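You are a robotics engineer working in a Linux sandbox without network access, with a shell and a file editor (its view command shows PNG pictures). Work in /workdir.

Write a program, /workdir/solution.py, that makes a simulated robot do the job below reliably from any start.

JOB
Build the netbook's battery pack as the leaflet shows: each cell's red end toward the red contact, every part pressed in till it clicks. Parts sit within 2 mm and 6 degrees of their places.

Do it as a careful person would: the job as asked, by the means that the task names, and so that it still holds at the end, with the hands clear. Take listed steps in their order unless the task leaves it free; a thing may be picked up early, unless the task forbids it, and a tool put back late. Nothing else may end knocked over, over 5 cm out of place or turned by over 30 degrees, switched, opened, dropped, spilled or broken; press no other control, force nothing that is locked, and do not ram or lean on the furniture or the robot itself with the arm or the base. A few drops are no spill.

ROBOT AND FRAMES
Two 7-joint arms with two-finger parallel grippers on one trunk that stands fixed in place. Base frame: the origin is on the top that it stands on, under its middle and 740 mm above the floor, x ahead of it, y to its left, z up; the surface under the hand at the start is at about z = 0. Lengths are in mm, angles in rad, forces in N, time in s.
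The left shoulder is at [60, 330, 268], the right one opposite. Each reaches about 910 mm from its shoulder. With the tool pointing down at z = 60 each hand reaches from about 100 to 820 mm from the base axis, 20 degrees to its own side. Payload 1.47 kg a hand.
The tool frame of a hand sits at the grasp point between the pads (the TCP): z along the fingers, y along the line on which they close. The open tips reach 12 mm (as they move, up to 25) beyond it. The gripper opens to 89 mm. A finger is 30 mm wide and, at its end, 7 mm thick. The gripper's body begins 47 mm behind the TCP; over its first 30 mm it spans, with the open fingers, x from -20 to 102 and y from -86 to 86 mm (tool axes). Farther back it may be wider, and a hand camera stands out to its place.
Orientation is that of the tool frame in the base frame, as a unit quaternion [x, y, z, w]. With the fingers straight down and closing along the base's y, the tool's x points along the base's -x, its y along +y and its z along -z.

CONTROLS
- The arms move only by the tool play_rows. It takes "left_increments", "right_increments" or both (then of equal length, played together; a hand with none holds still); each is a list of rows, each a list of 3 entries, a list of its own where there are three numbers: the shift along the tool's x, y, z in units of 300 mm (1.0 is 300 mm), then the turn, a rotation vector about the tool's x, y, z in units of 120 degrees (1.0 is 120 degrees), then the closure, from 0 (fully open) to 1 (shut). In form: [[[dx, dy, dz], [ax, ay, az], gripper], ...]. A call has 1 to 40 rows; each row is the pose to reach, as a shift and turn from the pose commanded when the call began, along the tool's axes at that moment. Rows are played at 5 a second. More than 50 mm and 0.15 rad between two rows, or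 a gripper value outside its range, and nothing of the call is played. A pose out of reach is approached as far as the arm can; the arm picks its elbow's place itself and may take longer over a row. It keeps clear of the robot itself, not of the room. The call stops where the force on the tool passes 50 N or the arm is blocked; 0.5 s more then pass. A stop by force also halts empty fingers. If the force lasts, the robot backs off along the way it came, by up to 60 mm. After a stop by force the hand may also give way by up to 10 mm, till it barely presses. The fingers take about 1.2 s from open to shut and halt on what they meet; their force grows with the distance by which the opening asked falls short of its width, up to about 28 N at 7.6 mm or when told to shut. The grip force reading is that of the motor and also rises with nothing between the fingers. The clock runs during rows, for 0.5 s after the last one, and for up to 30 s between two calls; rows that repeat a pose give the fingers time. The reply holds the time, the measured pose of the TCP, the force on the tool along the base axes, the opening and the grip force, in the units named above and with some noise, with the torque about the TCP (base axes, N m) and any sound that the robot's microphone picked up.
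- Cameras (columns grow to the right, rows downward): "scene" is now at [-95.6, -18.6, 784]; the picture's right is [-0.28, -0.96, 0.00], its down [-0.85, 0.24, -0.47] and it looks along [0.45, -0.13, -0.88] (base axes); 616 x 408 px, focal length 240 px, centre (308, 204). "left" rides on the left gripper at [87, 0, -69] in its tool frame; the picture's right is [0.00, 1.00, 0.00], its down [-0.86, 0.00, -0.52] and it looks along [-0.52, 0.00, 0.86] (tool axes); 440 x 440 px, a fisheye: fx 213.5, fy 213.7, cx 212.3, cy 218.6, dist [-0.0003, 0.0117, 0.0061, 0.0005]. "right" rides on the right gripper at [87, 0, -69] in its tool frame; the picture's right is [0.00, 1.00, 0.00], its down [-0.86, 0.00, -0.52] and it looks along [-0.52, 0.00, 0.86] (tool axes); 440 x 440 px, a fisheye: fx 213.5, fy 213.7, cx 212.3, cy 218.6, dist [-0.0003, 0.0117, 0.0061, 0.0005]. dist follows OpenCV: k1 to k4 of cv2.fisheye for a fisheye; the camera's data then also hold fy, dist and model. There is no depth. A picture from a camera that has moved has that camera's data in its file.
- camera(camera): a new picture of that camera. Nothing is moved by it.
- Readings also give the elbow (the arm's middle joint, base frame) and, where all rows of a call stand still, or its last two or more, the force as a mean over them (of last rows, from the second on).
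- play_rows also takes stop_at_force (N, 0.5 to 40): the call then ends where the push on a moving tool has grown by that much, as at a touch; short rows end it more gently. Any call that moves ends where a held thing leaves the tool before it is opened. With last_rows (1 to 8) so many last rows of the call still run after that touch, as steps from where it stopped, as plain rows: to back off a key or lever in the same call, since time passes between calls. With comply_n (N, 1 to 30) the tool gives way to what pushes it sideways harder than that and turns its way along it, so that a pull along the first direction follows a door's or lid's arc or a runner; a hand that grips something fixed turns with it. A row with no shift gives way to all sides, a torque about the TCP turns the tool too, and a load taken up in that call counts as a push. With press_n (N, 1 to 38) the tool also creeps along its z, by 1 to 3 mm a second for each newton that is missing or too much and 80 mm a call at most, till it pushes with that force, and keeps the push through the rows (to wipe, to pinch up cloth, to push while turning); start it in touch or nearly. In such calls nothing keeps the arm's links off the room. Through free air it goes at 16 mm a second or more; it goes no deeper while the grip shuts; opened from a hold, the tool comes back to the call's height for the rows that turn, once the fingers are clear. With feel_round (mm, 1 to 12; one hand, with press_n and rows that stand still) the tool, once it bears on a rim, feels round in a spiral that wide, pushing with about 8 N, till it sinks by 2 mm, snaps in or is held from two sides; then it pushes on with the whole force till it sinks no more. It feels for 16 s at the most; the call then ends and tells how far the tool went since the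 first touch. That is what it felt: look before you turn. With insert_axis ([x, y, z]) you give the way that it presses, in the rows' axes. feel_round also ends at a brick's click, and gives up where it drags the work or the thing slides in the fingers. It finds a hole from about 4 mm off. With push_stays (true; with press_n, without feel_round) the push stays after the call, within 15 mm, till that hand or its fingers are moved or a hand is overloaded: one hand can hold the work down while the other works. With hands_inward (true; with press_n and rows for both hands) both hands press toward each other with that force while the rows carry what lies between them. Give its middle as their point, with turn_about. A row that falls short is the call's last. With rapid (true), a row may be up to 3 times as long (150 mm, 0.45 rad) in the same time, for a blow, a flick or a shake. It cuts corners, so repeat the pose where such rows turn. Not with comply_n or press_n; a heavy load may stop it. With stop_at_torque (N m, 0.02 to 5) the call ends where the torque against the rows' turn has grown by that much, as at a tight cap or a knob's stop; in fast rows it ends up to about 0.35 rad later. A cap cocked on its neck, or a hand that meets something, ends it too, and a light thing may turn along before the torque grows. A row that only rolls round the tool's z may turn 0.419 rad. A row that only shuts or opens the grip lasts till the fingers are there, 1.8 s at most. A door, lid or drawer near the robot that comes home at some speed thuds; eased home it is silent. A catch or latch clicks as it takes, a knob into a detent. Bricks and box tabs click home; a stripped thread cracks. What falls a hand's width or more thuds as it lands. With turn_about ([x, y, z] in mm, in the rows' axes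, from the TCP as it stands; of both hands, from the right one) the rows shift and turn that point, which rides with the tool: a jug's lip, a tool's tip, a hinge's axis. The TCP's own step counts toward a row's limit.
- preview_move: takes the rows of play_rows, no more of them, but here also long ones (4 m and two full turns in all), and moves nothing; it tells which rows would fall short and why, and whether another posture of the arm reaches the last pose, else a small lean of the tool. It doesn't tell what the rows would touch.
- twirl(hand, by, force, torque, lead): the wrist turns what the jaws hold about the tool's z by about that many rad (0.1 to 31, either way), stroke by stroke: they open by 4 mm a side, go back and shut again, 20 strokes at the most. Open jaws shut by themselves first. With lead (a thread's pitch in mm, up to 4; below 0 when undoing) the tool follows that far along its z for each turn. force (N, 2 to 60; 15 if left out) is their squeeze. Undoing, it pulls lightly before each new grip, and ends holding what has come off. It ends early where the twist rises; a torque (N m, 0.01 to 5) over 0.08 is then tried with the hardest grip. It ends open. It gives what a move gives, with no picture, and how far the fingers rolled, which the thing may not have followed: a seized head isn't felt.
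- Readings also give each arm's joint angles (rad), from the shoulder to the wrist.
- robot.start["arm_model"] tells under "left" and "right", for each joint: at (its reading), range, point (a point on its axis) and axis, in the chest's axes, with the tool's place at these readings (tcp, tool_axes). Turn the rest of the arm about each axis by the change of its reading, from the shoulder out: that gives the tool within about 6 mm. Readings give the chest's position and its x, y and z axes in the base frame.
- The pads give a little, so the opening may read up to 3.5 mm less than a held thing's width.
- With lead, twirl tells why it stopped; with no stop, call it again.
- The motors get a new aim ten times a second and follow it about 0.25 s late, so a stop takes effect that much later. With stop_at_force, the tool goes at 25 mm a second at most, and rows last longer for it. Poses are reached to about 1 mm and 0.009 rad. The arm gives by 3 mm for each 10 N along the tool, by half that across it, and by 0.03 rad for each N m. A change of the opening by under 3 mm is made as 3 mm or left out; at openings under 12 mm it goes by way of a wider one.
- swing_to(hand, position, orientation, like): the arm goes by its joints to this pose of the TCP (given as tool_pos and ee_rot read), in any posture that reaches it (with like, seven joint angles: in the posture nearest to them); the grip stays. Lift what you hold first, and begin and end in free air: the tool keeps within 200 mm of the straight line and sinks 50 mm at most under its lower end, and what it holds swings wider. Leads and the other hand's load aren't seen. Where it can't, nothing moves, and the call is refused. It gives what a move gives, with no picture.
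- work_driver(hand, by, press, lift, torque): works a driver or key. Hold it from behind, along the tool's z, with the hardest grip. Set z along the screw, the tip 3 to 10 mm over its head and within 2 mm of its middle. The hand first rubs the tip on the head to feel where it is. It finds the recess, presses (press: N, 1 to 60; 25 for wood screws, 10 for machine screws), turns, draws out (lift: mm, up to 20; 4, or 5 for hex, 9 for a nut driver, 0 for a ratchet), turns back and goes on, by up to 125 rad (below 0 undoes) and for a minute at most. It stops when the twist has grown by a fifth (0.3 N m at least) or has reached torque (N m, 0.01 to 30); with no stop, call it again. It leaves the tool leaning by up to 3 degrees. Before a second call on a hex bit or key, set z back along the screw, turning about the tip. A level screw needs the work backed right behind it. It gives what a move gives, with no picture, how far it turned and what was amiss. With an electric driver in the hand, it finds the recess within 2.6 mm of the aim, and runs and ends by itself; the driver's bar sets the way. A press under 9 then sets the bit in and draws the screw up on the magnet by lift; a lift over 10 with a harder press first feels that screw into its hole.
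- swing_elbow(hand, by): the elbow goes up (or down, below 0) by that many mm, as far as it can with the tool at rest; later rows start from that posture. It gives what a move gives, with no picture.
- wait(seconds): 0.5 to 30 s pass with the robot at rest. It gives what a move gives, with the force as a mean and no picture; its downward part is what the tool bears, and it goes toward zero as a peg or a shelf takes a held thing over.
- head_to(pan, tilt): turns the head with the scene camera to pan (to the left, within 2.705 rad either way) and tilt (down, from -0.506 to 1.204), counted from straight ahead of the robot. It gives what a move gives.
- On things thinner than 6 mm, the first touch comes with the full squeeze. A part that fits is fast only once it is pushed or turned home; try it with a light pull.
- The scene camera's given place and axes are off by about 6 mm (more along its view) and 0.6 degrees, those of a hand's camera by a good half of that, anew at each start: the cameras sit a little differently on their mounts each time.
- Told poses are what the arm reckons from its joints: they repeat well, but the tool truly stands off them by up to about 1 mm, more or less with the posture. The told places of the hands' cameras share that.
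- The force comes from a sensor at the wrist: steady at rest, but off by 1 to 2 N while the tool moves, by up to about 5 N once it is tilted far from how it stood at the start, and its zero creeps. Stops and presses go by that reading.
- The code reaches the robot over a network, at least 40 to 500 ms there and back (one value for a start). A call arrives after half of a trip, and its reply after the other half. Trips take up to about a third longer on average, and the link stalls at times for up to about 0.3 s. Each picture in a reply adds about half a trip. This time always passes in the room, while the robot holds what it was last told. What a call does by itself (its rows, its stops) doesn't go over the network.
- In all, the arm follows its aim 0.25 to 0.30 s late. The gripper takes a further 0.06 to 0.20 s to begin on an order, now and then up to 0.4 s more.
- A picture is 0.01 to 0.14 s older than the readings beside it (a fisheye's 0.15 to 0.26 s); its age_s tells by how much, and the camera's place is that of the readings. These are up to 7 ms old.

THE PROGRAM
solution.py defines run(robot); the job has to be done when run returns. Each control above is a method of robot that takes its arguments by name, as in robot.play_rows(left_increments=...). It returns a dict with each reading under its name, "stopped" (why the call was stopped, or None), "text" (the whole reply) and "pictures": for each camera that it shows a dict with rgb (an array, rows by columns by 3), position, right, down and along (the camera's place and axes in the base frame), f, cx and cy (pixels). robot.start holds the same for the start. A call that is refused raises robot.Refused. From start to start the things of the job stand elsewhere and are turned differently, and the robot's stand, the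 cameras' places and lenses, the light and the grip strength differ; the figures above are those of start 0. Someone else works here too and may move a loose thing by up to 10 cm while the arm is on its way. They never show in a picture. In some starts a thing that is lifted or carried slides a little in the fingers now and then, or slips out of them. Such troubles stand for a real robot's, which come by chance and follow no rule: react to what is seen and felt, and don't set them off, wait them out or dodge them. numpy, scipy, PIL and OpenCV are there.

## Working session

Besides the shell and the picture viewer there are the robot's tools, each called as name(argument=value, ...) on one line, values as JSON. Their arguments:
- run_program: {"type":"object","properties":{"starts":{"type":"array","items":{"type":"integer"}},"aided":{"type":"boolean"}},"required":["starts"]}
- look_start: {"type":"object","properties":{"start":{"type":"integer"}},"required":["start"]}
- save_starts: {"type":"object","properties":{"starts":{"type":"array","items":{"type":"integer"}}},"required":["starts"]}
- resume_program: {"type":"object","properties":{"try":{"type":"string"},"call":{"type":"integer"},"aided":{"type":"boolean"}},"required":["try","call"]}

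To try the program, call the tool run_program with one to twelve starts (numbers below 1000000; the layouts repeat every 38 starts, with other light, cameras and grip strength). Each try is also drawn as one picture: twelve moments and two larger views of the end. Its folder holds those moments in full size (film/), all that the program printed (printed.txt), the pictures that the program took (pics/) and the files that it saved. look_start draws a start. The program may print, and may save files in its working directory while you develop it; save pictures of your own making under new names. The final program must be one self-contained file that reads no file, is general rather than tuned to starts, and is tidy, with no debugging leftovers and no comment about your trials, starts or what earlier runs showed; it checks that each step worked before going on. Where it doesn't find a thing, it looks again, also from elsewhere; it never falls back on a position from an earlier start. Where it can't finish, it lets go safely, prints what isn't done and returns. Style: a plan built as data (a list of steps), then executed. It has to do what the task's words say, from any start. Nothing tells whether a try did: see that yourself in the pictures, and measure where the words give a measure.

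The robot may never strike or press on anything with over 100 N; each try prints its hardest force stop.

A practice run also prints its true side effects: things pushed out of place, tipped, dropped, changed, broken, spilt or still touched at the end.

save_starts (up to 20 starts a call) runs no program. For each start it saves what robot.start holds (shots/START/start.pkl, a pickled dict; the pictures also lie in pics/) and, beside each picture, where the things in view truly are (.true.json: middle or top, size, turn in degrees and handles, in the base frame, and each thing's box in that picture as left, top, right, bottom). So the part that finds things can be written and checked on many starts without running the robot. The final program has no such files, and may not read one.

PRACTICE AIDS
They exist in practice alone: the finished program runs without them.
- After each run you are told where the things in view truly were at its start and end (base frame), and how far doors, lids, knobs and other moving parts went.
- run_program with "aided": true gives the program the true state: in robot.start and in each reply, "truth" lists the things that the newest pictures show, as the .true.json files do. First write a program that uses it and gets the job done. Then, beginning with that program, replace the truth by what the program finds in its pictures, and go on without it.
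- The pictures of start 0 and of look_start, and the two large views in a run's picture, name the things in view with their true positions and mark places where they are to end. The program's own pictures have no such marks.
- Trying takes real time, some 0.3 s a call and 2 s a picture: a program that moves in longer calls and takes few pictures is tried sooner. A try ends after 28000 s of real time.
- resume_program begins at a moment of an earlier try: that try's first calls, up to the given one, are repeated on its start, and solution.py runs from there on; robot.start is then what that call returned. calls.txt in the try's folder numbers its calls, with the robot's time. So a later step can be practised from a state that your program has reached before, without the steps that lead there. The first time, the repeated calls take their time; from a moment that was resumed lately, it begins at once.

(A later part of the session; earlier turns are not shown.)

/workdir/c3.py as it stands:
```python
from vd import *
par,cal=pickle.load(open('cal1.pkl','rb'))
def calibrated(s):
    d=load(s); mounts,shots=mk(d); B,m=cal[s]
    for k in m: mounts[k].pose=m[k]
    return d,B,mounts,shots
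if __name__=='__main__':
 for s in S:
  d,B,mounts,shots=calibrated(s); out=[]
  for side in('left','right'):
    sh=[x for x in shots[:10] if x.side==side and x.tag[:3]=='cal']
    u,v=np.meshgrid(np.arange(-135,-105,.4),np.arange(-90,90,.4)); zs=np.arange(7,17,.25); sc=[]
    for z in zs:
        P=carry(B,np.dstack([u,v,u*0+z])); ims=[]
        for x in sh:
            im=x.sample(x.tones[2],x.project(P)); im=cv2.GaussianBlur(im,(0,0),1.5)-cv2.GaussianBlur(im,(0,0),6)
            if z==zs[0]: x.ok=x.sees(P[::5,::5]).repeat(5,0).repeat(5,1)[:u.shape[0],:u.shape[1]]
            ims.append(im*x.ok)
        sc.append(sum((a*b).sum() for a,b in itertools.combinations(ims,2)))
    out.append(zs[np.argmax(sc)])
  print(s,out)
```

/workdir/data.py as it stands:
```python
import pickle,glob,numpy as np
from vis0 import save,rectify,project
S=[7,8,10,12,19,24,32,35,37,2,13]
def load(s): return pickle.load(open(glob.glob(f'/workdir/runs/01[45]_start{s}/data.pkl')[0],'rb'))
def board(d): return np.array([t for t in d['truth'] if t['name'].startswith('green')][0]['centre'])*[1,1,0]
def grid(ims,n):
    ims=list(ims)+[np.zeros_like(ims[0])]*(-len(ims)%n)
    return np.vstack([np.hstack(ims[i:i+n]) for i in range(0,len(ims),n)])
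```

```bash
cd /workdir && cat src/50_rig.py solution.py dev.py g1.py summ.py
```

```text
# ------------------------------------------------------------------------ moving and looking

class Rig:
    """Both arms and their cameras, moved so that they keep clear of the bench and of each other."""

    def __init__(self, robot):
        self.robot, self.bench, self.clicks = robot, Bench(), 0
        self.arms = [Arm(side, robot.start, self.call) for side in ('left', 'right')]

    def call(self, control, **arguments):
        try:
            reply = getattr(self.robot, control)(**arguments)
        except self.robot.Refused as refusal:
            raise Setback(f'{control} was refused: {refusal}') from None
        self.clicks += sum('snap' in line for line in reply['text'].splitlines() if 'heard' in line)
        if 'left_tool_pos' in reply:
            for arm in self.arms:
                arm.read(reply)
        for arm in self.arms:
            if arm.load and arm.width < arm.grasped - 2:
                lost, arm.load = arm.load, None
                lost.pose = pose(place(arm.pose @ arm.held) * (1, 1, 0) + 20 * Z)
                self.bench.things.append(lost)
                raise Setback(f'the {lost.kind.name} slipped out of the {arm.side} hand')
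        return reply

    def other(self, arm):
        return self.arms[arm is self.arms[0]]

    def room(self, arm, joints, hand, obstacles):
        """How much room the arm has in these postures."""
        body = arm.body(joints, hand)
        return np.minimum(clearance(body[..., 1:, :, :], obstacles), clearance(body[..., 5:, :, :], body[..., :2, :, :]))

    def reachable(self, arm, targets, costs, hand, obstacles, margin, batches=4):
        """Yields (cost, index, joints) for targets at which the arm has room, the cheap ones first."""
        order = np.argsort(costs, kind='stable')
        order = order[np.isfinite(costs[order])]
        for start in range(0, len(order), 200):
            some = order[start:start + 200]
            some = some[clearance(targets[some, None] @ hand, obstacles, margin) >= margin]
            if len(some):
                joints, awkward = arm.postures(targets[some], arm.joints)
                total = awkward + costs[some, None]
                for _ in range(40):
                    i, j = np.unravel_index(total.argmin(), total.shape)
                    if np.isinf(total[i, j]):
                        break
                    if self.room(arm, joints[i, j], hand, obstacles) >= margin:
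                        yield total[i, j], some[i], joints[i, j]
                        total[i] = np.inf
                    total[i, abs(joints[i] - joints[i, j]).max(-1) < 0.05] = np.inf
                batches -= 1
                if not batches:
                    return

    def passable(self, arm, start, end, obstacles):
        """Whether one swing leads from a posture to another; it may leave and enter tight places."""
        span = abs(end - start).max()
        share = np.linspace(0, 1, 3 + int(span / 0.03))
        path = start + np.outer(share, end - start)
        line = place(arm.tcp(path))
        if (norm(line - line[0] - np.outer(share, line[-1] - line[0]), axis=1).max() > 170
                or line[:, 2].min() < line[[0, -1], 2].min() - 40):
            return False
        room = self.room(arm, path, arm.hand(), obstacles)
        needed = np.minimum(room[0] + 20 * span * share, room[-1] + 20 * span * (1 - share)) - 1.5
        return (room >= np.minimum(needed, 12)).all()

    def route(self, arm, goal, obstacles):
        """Postures that lead to the goal with the fewest swings, or None."""
        ends = np.array([arm.joints, goal])
        stops = [s for lift in ((0, 0, 70), (-40, 0, 150), (0, 0, 280))
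                 for s in arm.solve(pose(lift) @ arm.tcp(ends), ends)]
        stops.append(arm.solve(self.bench.parking(arm), np.array([0, 0.2, 0, 1.7, 0, 1.3, 0])))
        stops = [s for s in stops if not np.isnan(s).any() and self.room(arm, s, arm.hand(), obstacles) > 8]
        routes = [[arm.joints]]
        for route in routes:
            if self.passable(arm, route[-1], goal, obstacles):
                return route[1:] + [goal]
            ways = [self.passable(arm, route[-1], stop, obstacles) for stop in stops]
            routes += [route + [stop] for stop, way in zip(stops, ways) if way]
            stops = [stop for stop, way in zip(stops, ways) if not way]
        return None

    def travel(self, arm, joints, target):
        """Swings to a posture; the other arm makes way if it has to."""
        other = self.other(arm)
        for _ in range(2):
            route = self.route(arm, joints, np.concatenate([self.bench.boxes(), other.boxes()]))
            if route or other.load:
                break
            self.park(other)
        if not route:
            raise Setback(f'the {arm.side} arm finds no way')
        for stop in route[:-1]:
            arm.swing(stop, arm.tcp(stop))
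        arm.swing(joints, target)

    def go(self, arm, targets, costs, obstacles, margin=15):
        """Takes the arm to the best of the targets to which there is a way, without moving the other one."""
        obstacles = np.concatenate([obstacles, self.other(arm).boxes()])
        for _, index, joints in itertools.islice(self.reachable(arm, targets, costs, arm.hand(), obstacles, margin), 12):
            if self.route(arm, joints, obstacles):
                self.travel(arm, joints, targets[index])
                return True
        return False

    def approach(self, arm, targets, costs, back, hand):
        """Takes the arm to `back` mm before the best target that it can then slide to; gives that target's index."""
        obstacles = np.concatenate([self.bench.boxes(), self.other(arm).boxes()])
        for _, index, joints in itertools.islice(self.reachable(arm, targets, costs, hand, obstacles, 4), 20):
            before = targets[index] @ pose(-back * Z)
            joints = arm.solve(before, joints)
            if (not np.isnan(joints).any() and self.room(arm, joints, arm.hand(), obstacles) > 2
                    and self.route(arm, joints, obstacles)):
                self.travel(arm, joints, before)
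                return index
        raise Setback(f'the {arm.side} hand cannot get there')

    def park(self, arm):
        home = self.bench.parking(arm)
        if norm(place(arm.pose - home)) > 5:
            turns = np.arange(-90, 91, 45)
            if not self.go(arm, home @ spin(Z, turns), abs(turns) / 200, self.bench.boxes()):
                raise Setback(f'the {arm.side} arm cannot make way')

    def shoot(self, arm):
        self.call('wait', seconds=0.5)
        picture = self.call('camera', camera=arm.side)['pictures'][arm.side]
        cover = np.concatenate([arm.pose @ gripper(arm.width)[:-1], self.other(arm).body(
            self.other(arm).joints, gripper(self.other(arm).width))])
        return Shot(picture, arm.pose, arm.mount, cover)

    def look(self, arm, points, liking, cover, distances=(135, 160, 200)):
        """Takes a picture of the points from where `liking` (a cost for each direction to the camera) is best."""
        leans = [(0, 0)] + list(itertools.product((28, 55), range(0, 360, 45)))
        turns = np.array([spin(Z, way) @ spin(Y, lean) @ spin(Z, yaw - way) @ frame(X, -Z)
                          for lean, way in leans for yaw in range(0, 360, 30)])
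        rays = unit(np.array([(x, y, 1) for x in (-0.45, 0, 0.45) for y in (0, -0.3, -0.65)]))
        turn, ray, distance = (np.array(v) for v in zip(*itertools.product(turns, rays, distances)))
        back = -((turn @ arm.mount.pose)[:, :3, :3] @ ray[..., None])[..., 0]
        eyes = points.mean(0) + back * distance[:, None]
        targets = pose(eyes - place(turn @ arm.mount.pose)) @ turn
        turning = np.arccos(np.clip((np.einsum('nij,ij->n', turn[:, :3, :3], arm.pose[:3, :3]) - 1) / 2, -1, 1))
        costs = liking(back) + 2 * (1 + turn[:, 2, 2]) + 3 * (1 - ray[:, 2]) + distance / 60 + 0.3 * turning
        sight = unit((points - eyes[:, None]) @ (turn @ arm.mount.pose)[:, :3, :3])
        costs += 12 * (crosses(points, eyes[:, None], cover) | (sight[..., 2] < 0.55) | (sight[..., 1] > 0.15)).mean(-1)
        if not self.go(arm, targets, costs, self.bench.boxes()):
            raise Setback(f'the {arm.side} hand finds no place to look from')
        return self.shoot(arm)

    def survey(self, arm):
        """Pictures of the arm's half of the bench, from above."""
        shots = []
        for x, y in ((70, 340), (-150, 340), (-150, 110), (70, 110)):
            patch = dots((x - 100, x, x + 100), arm.sign * y + np.array([-120, 0, 120]), [BOARD_TOP])
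            with suppress(Setback):
                shots.append(self.look(arm, carry(self.bench.board, patch), lambda way: 20 * (1 - way[:, 2]),
                                       self.bench.boxes()[:len(ROOM)], (240, 290)))
        return shots

    def circle(self, arm):
        """Pictures of the shell, with the hand turned about its own axis from one to the next."""
        if not self.go(arm, self.bench.shell @ frame(X, -Z, (0, 0, 130))[None], np.zeros(1), self.bench.boxes()):
            raise Setback(f'the {arm.side} hand does not reach the shell')
        shots, start, joints = [], arm.pose, arm.joints
        for wrist in (-2.1, 0, 2.1):
            turned = np.r_[joints[:6], wrist]
            self.travel(arm, turned, start @ inv(arm.tcp(joints)) @ arm.tcp(turned))
            shots.append(self.shoot(arm))
        return shots
import sys,time,traceback; sys.path.insert(0,'/workdir')
from pack import *
from dev import *
def run(robot):
    rec=Rec(robot,False); rig=Rig(rec); B=rig.bench; shots=[]
    B.board=find_board(robot.start['pictures']['scene']); B.shell=B.board@NEST_MIDDLE; b0=B.board
    try:
        B.things=[Thing(Kind('x',(500,1000,40),None),B.board@pose((-50,0,20)))]
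        for arm in rig.arms[::-1]: rig.park(arm)
        for arm in rig.arms:
            shots+=rig.survey(arm)+rig.circle(arm); rig.park(arm)
    except Exception: traceback.print_exc()
    if hasattr(robot,'A'): print([np.round(place(inv(B.board)@s.camera)).astype(int).tolist() for s in shots[:4]+shots[7:11]])
    else: pickle.dump(dict(board=b0,shots=[(s.picture,s.told,s.mount,s.cover) for s in shots],truth=[l[2].get('truth') for l in rec.log if l[0]=='camera']),open('data.pkl','wb'))
    print(len(shots),'shots, time',round(rec.t))
"dev helpers: recording wrapper, truth conversion"
import pickle,time,numpy as np
np.set_printoptions(suppress=True,linewidth=200,precision=2)
class Rec:
    def __init__(s,robot,verbose=True):
        s._r=robot; s.start=robot.start; s.Refused=robot.Refused; s.log=[]; s.v=verbose; s.t=0
    def __getattr__(s,n):
        f=getattr(s._r,n)
        def g(**k):
            try: rep=f(**k)
            except s.Refused as e:
                s.log.append((n,k,e)); print('  REFUSED',n,e); raise
            s.log.append((n,k,rep))
            ex=[l for l in rep['text'].split('\n') if not l.startswith(('left_','right_','chest','head','time_s','left joints','right joints'))]
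            if s.v and n=='swing_to':
                h=k['hand']; print(f"  #{len(s.log)} swing {h} {np.array(k['position']).round()} {rep['time_s']-s.t:.1f}s dq={abs(np.array(rep[h+'_joint angles'])-k['like']).max():.2f}",np.array(k['like']))
            if rep['stopped'] or 'heard' in rep['text']: print(f'  #{len(s.log)}',n,'stopped:',rep['stopped'],[l for l in ex if 'heard' in l])
            s.t=rep.get('time_s',s.t)
            return rep
        return g
    def save(s,name='log.pkl'): pickle.dump((s.start,s.log),open(name,'wb'))
from c9 import *
from c10 import KN
t=time.time()
for k in (LINK,CONNECTOR,CIRCUIT): print(k.name,len(seating_grips(k)),len(lifting_grips(k)),time.time()-t)
for s in S2+[7,8,10,12,19,24,32,35,37,2]:
    b=[t for t in truth(s%38) if t['name'].startswith('green')][0]['centre']
    bench=Bench(); bench.board=pose((b[0],b[1],0)); bench.shell=bench.board@NEST_MIDDLE
    bench.things=[Thing(KN[n],p) for n,p in pickle.load(open(f'/tmp/found{s}.pkl','rb'))]; line=''
    for t in bench.things:
        W=ways_to_pick(t,bench)
        if not W: line+=f' {t.kind.name[:4]}:NONE'; continue
        g=min(W,key=lambda g:g.cost)
        if g.cost>(4 if t.kind.thin else 1): line+=f' {t.kind.name[:4]}:{g.cost:.1f}/w{g.width:.0f}g{g.gap}'
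    print(s,line,flush=True)
import json,sys,glob,numpy as np
def truth(s):
    seen=[]
    for c in ['scene','left','right']:
        for t in json.load(open(f'/workdir/shots/{s}/pics/000_{c}.true.json'))['things']:
            if not any(u['name']==t['name'] and u['centre']==t['centre'] for u in seen): seen.append(t)
    return seen
if __name__=='__main__':
  for s in map(int,sys.argv[1:]):
    T=truth(s)
    print('---',s)
    for t in sorted(T,key=lambda t:t['name']):
        print('  ',t['name'],t['centre'],t['yaw'],t['tilt'],t['foot_top_z'], {k:v for k,v in t.items() if k not in('name','centre','yaw','tilt','foot_top_z','box','size')} or '')
```

```bash
cd /workdir && python3 summ.py 0 12 && cat c9.py && cat fake.py | head -80
```

```text
--- 0
   battery leaflet [565.0, -130.0, 133.0] -90.0 0 [0.0, 265.0] 
   battery lid [390.0, -145.0, 19.0] -90.0 0 [12.0, 27.0] 
   battery shell [280.0, -145.0, 23.0] -90.0 0 [12.0, 34.0] 
   black contact [365.0, 25.0, 25.0] -90.0 0 [15.0, 34.0] 
   blade connector [127.0, 38.0, 3.0] 90.0 90 [0.0, 7.0] 
   green work board [290.0, -145.0, 10.0] -90.0 0 [0.0, 20.0] 
   link contact [255.0, 8.0, 15.0] -149.0 90 [12.0, 17.0] 
   link contact [385.0, 228.0, 15.0] 90.0 90 [12.0, 17.0] 
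   lithium cell [374.0, -340.0, 26.0] -90.0 4 [16.0, 36.0] 
   lithium cell [452.0, -419.0, 18.0] 176.0 21 [-2.0, 38.0] 
   lithium cell [299.0, -340.0, 26.0] -90.0 4 [16.0, 36.0] 
   lithium cell [250.0, -508.0, 21.0] 130.0 11 [10.0, 32.0] 
   lithium cell [156.0, -35.0, 21.0] 74.0 27 [9.0, 34.0] 
   lithium cell [169.0, -514.0, 21.0] -15.0 11 [10.0, 32.0] 
   protection board [266.0, 253.0, 3.0] 3.0 90 [0.0, 7.0] 
   red contact [333.0, 157.0, 15.0] 36.0 90 [12.0, 17.0] 
--- 12
   battery leaflet [556.0, -86.0, 133.0] -90.0 0 [0.0, 265.0] 
   battery lid [390.0, -95.0, 19.0] -90.0 0 [12.0, 27.0] 
   battery shell [280.0, -95.0, 23.0] -90.0 0 [12.0, 34.0] 
   black contact [303.0, 97.0, 15.0] -46.0 90 [12.0, 17.0] 
   blade connector [199.0, -35.0, 15.0] 58.0 90 [12.0, 19.0] 
   green work board [290.0, -95.0, 10.0] -90.0 0 [0.0, 20.0] 
   link contact [450.0, 30.0, 10.0] -1.0 0 [0.0, 19.0] 
   link contact [440.0, 248.0, 15.0] -5.0 90 [12.0, 17.0] 
   lithium cell [340.0, -222.0, 21.0] 165.0 93 [12.0, 31.0] 
   lithium cell [386.0, -450.0, 21.0] 3.0 26 [9.0, 34.0] 
   lithium cell [265.0, -289.0, 21.0] 89.0 37 [8.0, 34.0] 
   lithium cell [322.0, -453.0, 21.0] -93.0 34 [8.0, 34.0] 
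   lithium cell [116.0, -223.0, 9.0] -63.0 0 [0.0, 18.0] 
   protection board [296.0, 237.0, 15.0] 133.0 90 [12.0, 19.0] 
   red contact [383.0, 276.0, 15.0] 83.0 90 [12.0, 17.0] 
from vd import *
import sys,time,json
from summ import truth
S2=[0,1,48,50,51,16,18,25,28,70,33,73]
def pic(f):
    p=json.load(open(f)); p['rgb']=cv2.imread(f[:-5]+'.png')[...,::-1].copy(); return p
def load2(s):
    fs=sorted(glob.glob(f'runs/016_start{s}/pics/*.json')); mounts={k:Guess(CAMERA,(2.5,2.5,6,.35,.35,.35)) for k in('left','right')}; shots=[]
    for f in fs[3:]:
        p=pic(f); T=told_place(p)@inv(CAMERA); shots.append(Shot(p,T,mounts['left' if 'left' in f[-10:] else 'right'],T@gripper(89)[:-1]))
    bench=Bench(); bench.board,sup=calibrate(shots,find_board(pic(fs[2]))); bench.shell=bench.board@NEST_MIDDLE
    return bench,shots,truth(s%38),sup
KINDS=[(LID,1,'battery lid'),(CELL,6,'lithium cell'),(CONNECTOR,1,'blade connector'),(LINK,2,'link contact'),(RED,1,'red contact'),(BLACK,1,'black contact'),(CIRCUIT,1,'protection board')]
if __name__=='__main__':
  for s in map(int,sys.argv[1:]):
    bench,shots,TT,sup=load2(s); B=bench.board; t0=time.time()
    region=(20,B[0,3]+185,B[1,3]-520,B[1,3]+500); line=''
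    for kind,n,name in KINDS:
        f=find(kind,shots,bench,region,list(bench.things),n)
        T=np.array([t['centre'] for t in TT if t['name']==name]+[[0,0,0]])
        bench.things+=[t for _,t in f[:n]]
        line+=' | '+name[:4]+' '+' '.join(f"{'(' if i>=n else ''}{sc*100:.0f}"+(f"/{e:.0f}" if (e:=norm(T-place(t.pose),axis=1).min())>2.5+(kind is CIRCUIT) and i<n else '') for i,(sc,t) in enumerate(f))
    print(s,f'{sup:.2f} {time.time()-t0:.0f}s',line,flush=True)
    pickle.dump([(t.kind.name,t.pose) for t in bench.things],open(f'/tmp/found{s}.pkl','wb'))
"kinematic stand-in for the robot"
import pickle,numpy as np
from pack import *
CAMERA = frame(Y, (-0.52, 0, 0.86), (87, 0, -69))
class Fake:
    class Refused(Exception): pass
    def __init__(s,k):
        s.start=pickle.load(open(f'/workdir/shots/{k}/start.pkl','rb')); s.A={n:Arm(n,s.start,None) for n in('left','right')}; s.t=0
    def rep(s,**k):
        r=dict(stopped=None,text='',time_s=s.t,pictures={},**k)
        for n,a in s.A.items():
            r[n+'_tool_pos']=place(a.pose); r[n+'_ee_rot']=Rotation.from_matrix(a.pose[:3,:3]).as_quat(); r[n+'_joint angles']=a.joints
            r[n+'_ft_force']=r[n+'_wrist_torque']=np.zeros(3); r[n+'_width']=a.width
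        return r
    def swing_to(s,hand,position,orientation,like):
        a=s.A[hand]; s.t+=1+2*abs(a.joints-like).max(); a.joints=np.array(like); a.pose=pose(position,Rotation.from_quat(orientation).as_rotvec()); return s.rep()
    def wait(s,seconds): s.t+=seconds; return s.rep()
    def play_rows(s,**k):
        for n,a in s.A.items():
            rows=k.get(n+'_increments')
            if rows:
                a.pose=a.pose@pose(np.array(rows[-1][0])*300,np.array(rows[-1][1])*radians(120)); a.width=89*(1-rows[-1][2]); j=a.solve(a.pose,a.joints)
                if np.isnan(j).any(): print('FAKE: rows out of reach')
                else: a.joints=j
                s.t+=.5+.2*len(rows)
        return s.rep()
    def camera(s,camera):
        C=s.A[camera].pose@CAMERA; p=dict(s.start['pictures'][camera]); p.update(position=place(C),right=C[:3,0],down=C[:3,1],along=C[:3,2])
        return dict(stopped=None,text='',pictures={camera:p})
```

View /workdir/start0/pics/000_scene.png

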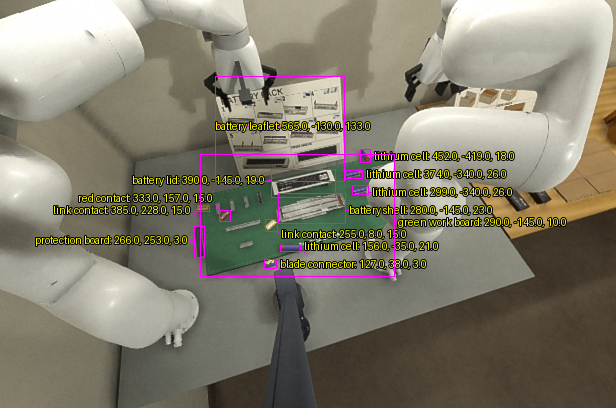

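View /workdir/start0/pics/000_left.png

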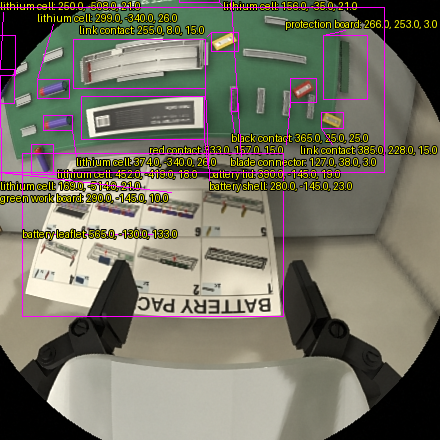

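```bash
cd /workdir && cat vd.py && cat c10.py && ls runs && tail -5 runs/016_start0/calls.txt && ls runs/016_start0
```

```text
"vision dev helpers"
from pack import *
from data import *
CAMERA = frame(Y, (-0.52, 0, 0.86), (87, 0, -69))
np.set_printoptions(suppress=True,linewidth=200,precision=2)
def toldcam(p):
    M=np.array([p['right'],p['down'],p['along']],float).T; u,_,v=np.linalg.svd(M); T=pose(p['position']); T[:3,:3]=u@v; return T
def mk(d,bytool=True):
    mounts={s:Guess(np.eye(4),(2.5,2.5,6,.35,.35,.35)) for s in('left','right')}; shots=[]
    for s in d['shots']:
        sh=Shot(s['picture'],s['pose']@CAMERA if bytool else toldcam(s['picture']),mounts[s['side']],s['cover']); sh.tag=s['tag']; sh.side=s['side']; sh.raw=s; shots.append(sh)
    return mounts,shots
def overlay(sh,bodies,cover=(),k=3,centre=None,r=None,reach=1.5,size=None,base=None):
    if centre is None: o=np.zeros(2); W=sh.rgb.shape[1]*k; H=sh.rgb.shape[0]*k
    else:
        c=sh.project(np.array(centre,float)); o=c-r; k=size/(2*r); W=H=size
    M=np.array([[k,0,-o[0]*k],[0,k,-o[1]*k]],float)
    src=np.clip(sh.rgb*1.2,0,255).astype(np.uint8) if base is None else np.dstack([np.uint8(255*sh.likeness(base))]*3)
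    im=cv2.warpAffine(src,M,(W,H),flags=cv2.INTER_CUBIC)
    for b,col in ((b,c) for b in bodies for c in b.shape):
        P,N=sh.outline(b,col,cover)
        if len(P)<3: continue
        miss,clear,grain=sh.edges(col,P,N,reach)
        for p,q,c in zip((sh.project(P)-o)*k,(sh.project(P+N*miss[:,None])-o)*k,clear):
            if c>.3: cv2.line(im,tuple(np.int32(p*16)),tuple(np.int32(q*16)),(255,0,255),1,cv2.LINE_AA,4)
            cv2.circle(im,tuple(np.int32(p*16)),12,(0,255,255) if c>.3 else (255,60,0),-1,cv2.LINE_AA,4)
    return im
from c3 import *
import sys,time
K={'battery lid':LID,'lithium cell':CELL,'blade connector':CONNECTOR,'link contact':LINK,'red contact':RED,'black contact':BLACK,'protection board':CIRCUIT}
KN={k.name:k for k in K.values()}
def cases(s):
    d,B,mounts,shots=calibrated(s); bench=Bench(); bench.board=B; bench.shell=B@NEST_MIDDLE
    bench.things=[Thing(KN[n],p) for n,p in pickle.load(open(f'/tmp/found{s}.pkl','rb'))]
    G={}
    for x in [x for x in shots if "|" in x.tag]: G.setdefault(x.tag.rsplit('|',1)[0],[]).append(x)
    for tag,sh in G.items():
        name,c=tag.split('|'); c=np.array(eval(c)); kind=K[name]
        me=min([t for t in bench.things if t.kind is kind],key=lambda t:norm(place(t.pose)-c))
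        yield bench,kind,me,c,sh,[t for t in d['truth'] if t['centre']==list(c)][0]
if __name__=='__main__':
  out=[]
  for s in S:
    line=''
    for bench,kind,me,c,sh,tr in cases(s):
        known=[t for t in bench.things if t is not me]
        f=find(kind,sh,bench,(c[0]-25,c[0]+25,c[1]-25,c[1]+25),known)
        if not f: line+=f' {kind.name[:4]} none'; continue
        sc,t=f[0]; e=place(t.pose)-c; tilt=np.degrees(np.arccos(abs(t.pose[2,2])))
        de=min(abs(tilt-tr['tilt']),abs(180-tilt-tr['tilt'])) if kind.thin else 0
        line+=f" {kind.name[:4]} {sc*100:.0f}"+(f"/{np.round(e,1)}" if norm(e)>1.5 else '')+(f" t{de:.0f}" if de>3 else '')
        out.append((s,kind.name,t.pose,c,sc))
    print(s,line,flush=True)
  pickle.dump(out,open('/tmp/close.pkl','wb'))
002_start1
004_start1
005_start1
006_start1
007_start2
008_start2
009_start1
010_start32
011_start32
012_start13
013_start13
014_start13
015_start10
015_start12
015_start19
015_start2
015_start24
015_start32
015_start35
015_start37
015_start7
015_start8
016_start0
016_start1
016_start16
016_start18
016_start25
016_start28
016_start33
016_start48
016_start50
016_start51
016_start70
016_start73
44 83.0 s camera
45 86.5 s swing_to
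46 87.8 s wait
47 88.1 s camera
48 91.4 s swing_to
calls.txt
film
film.png
pics
printed.txt
solution.py
```

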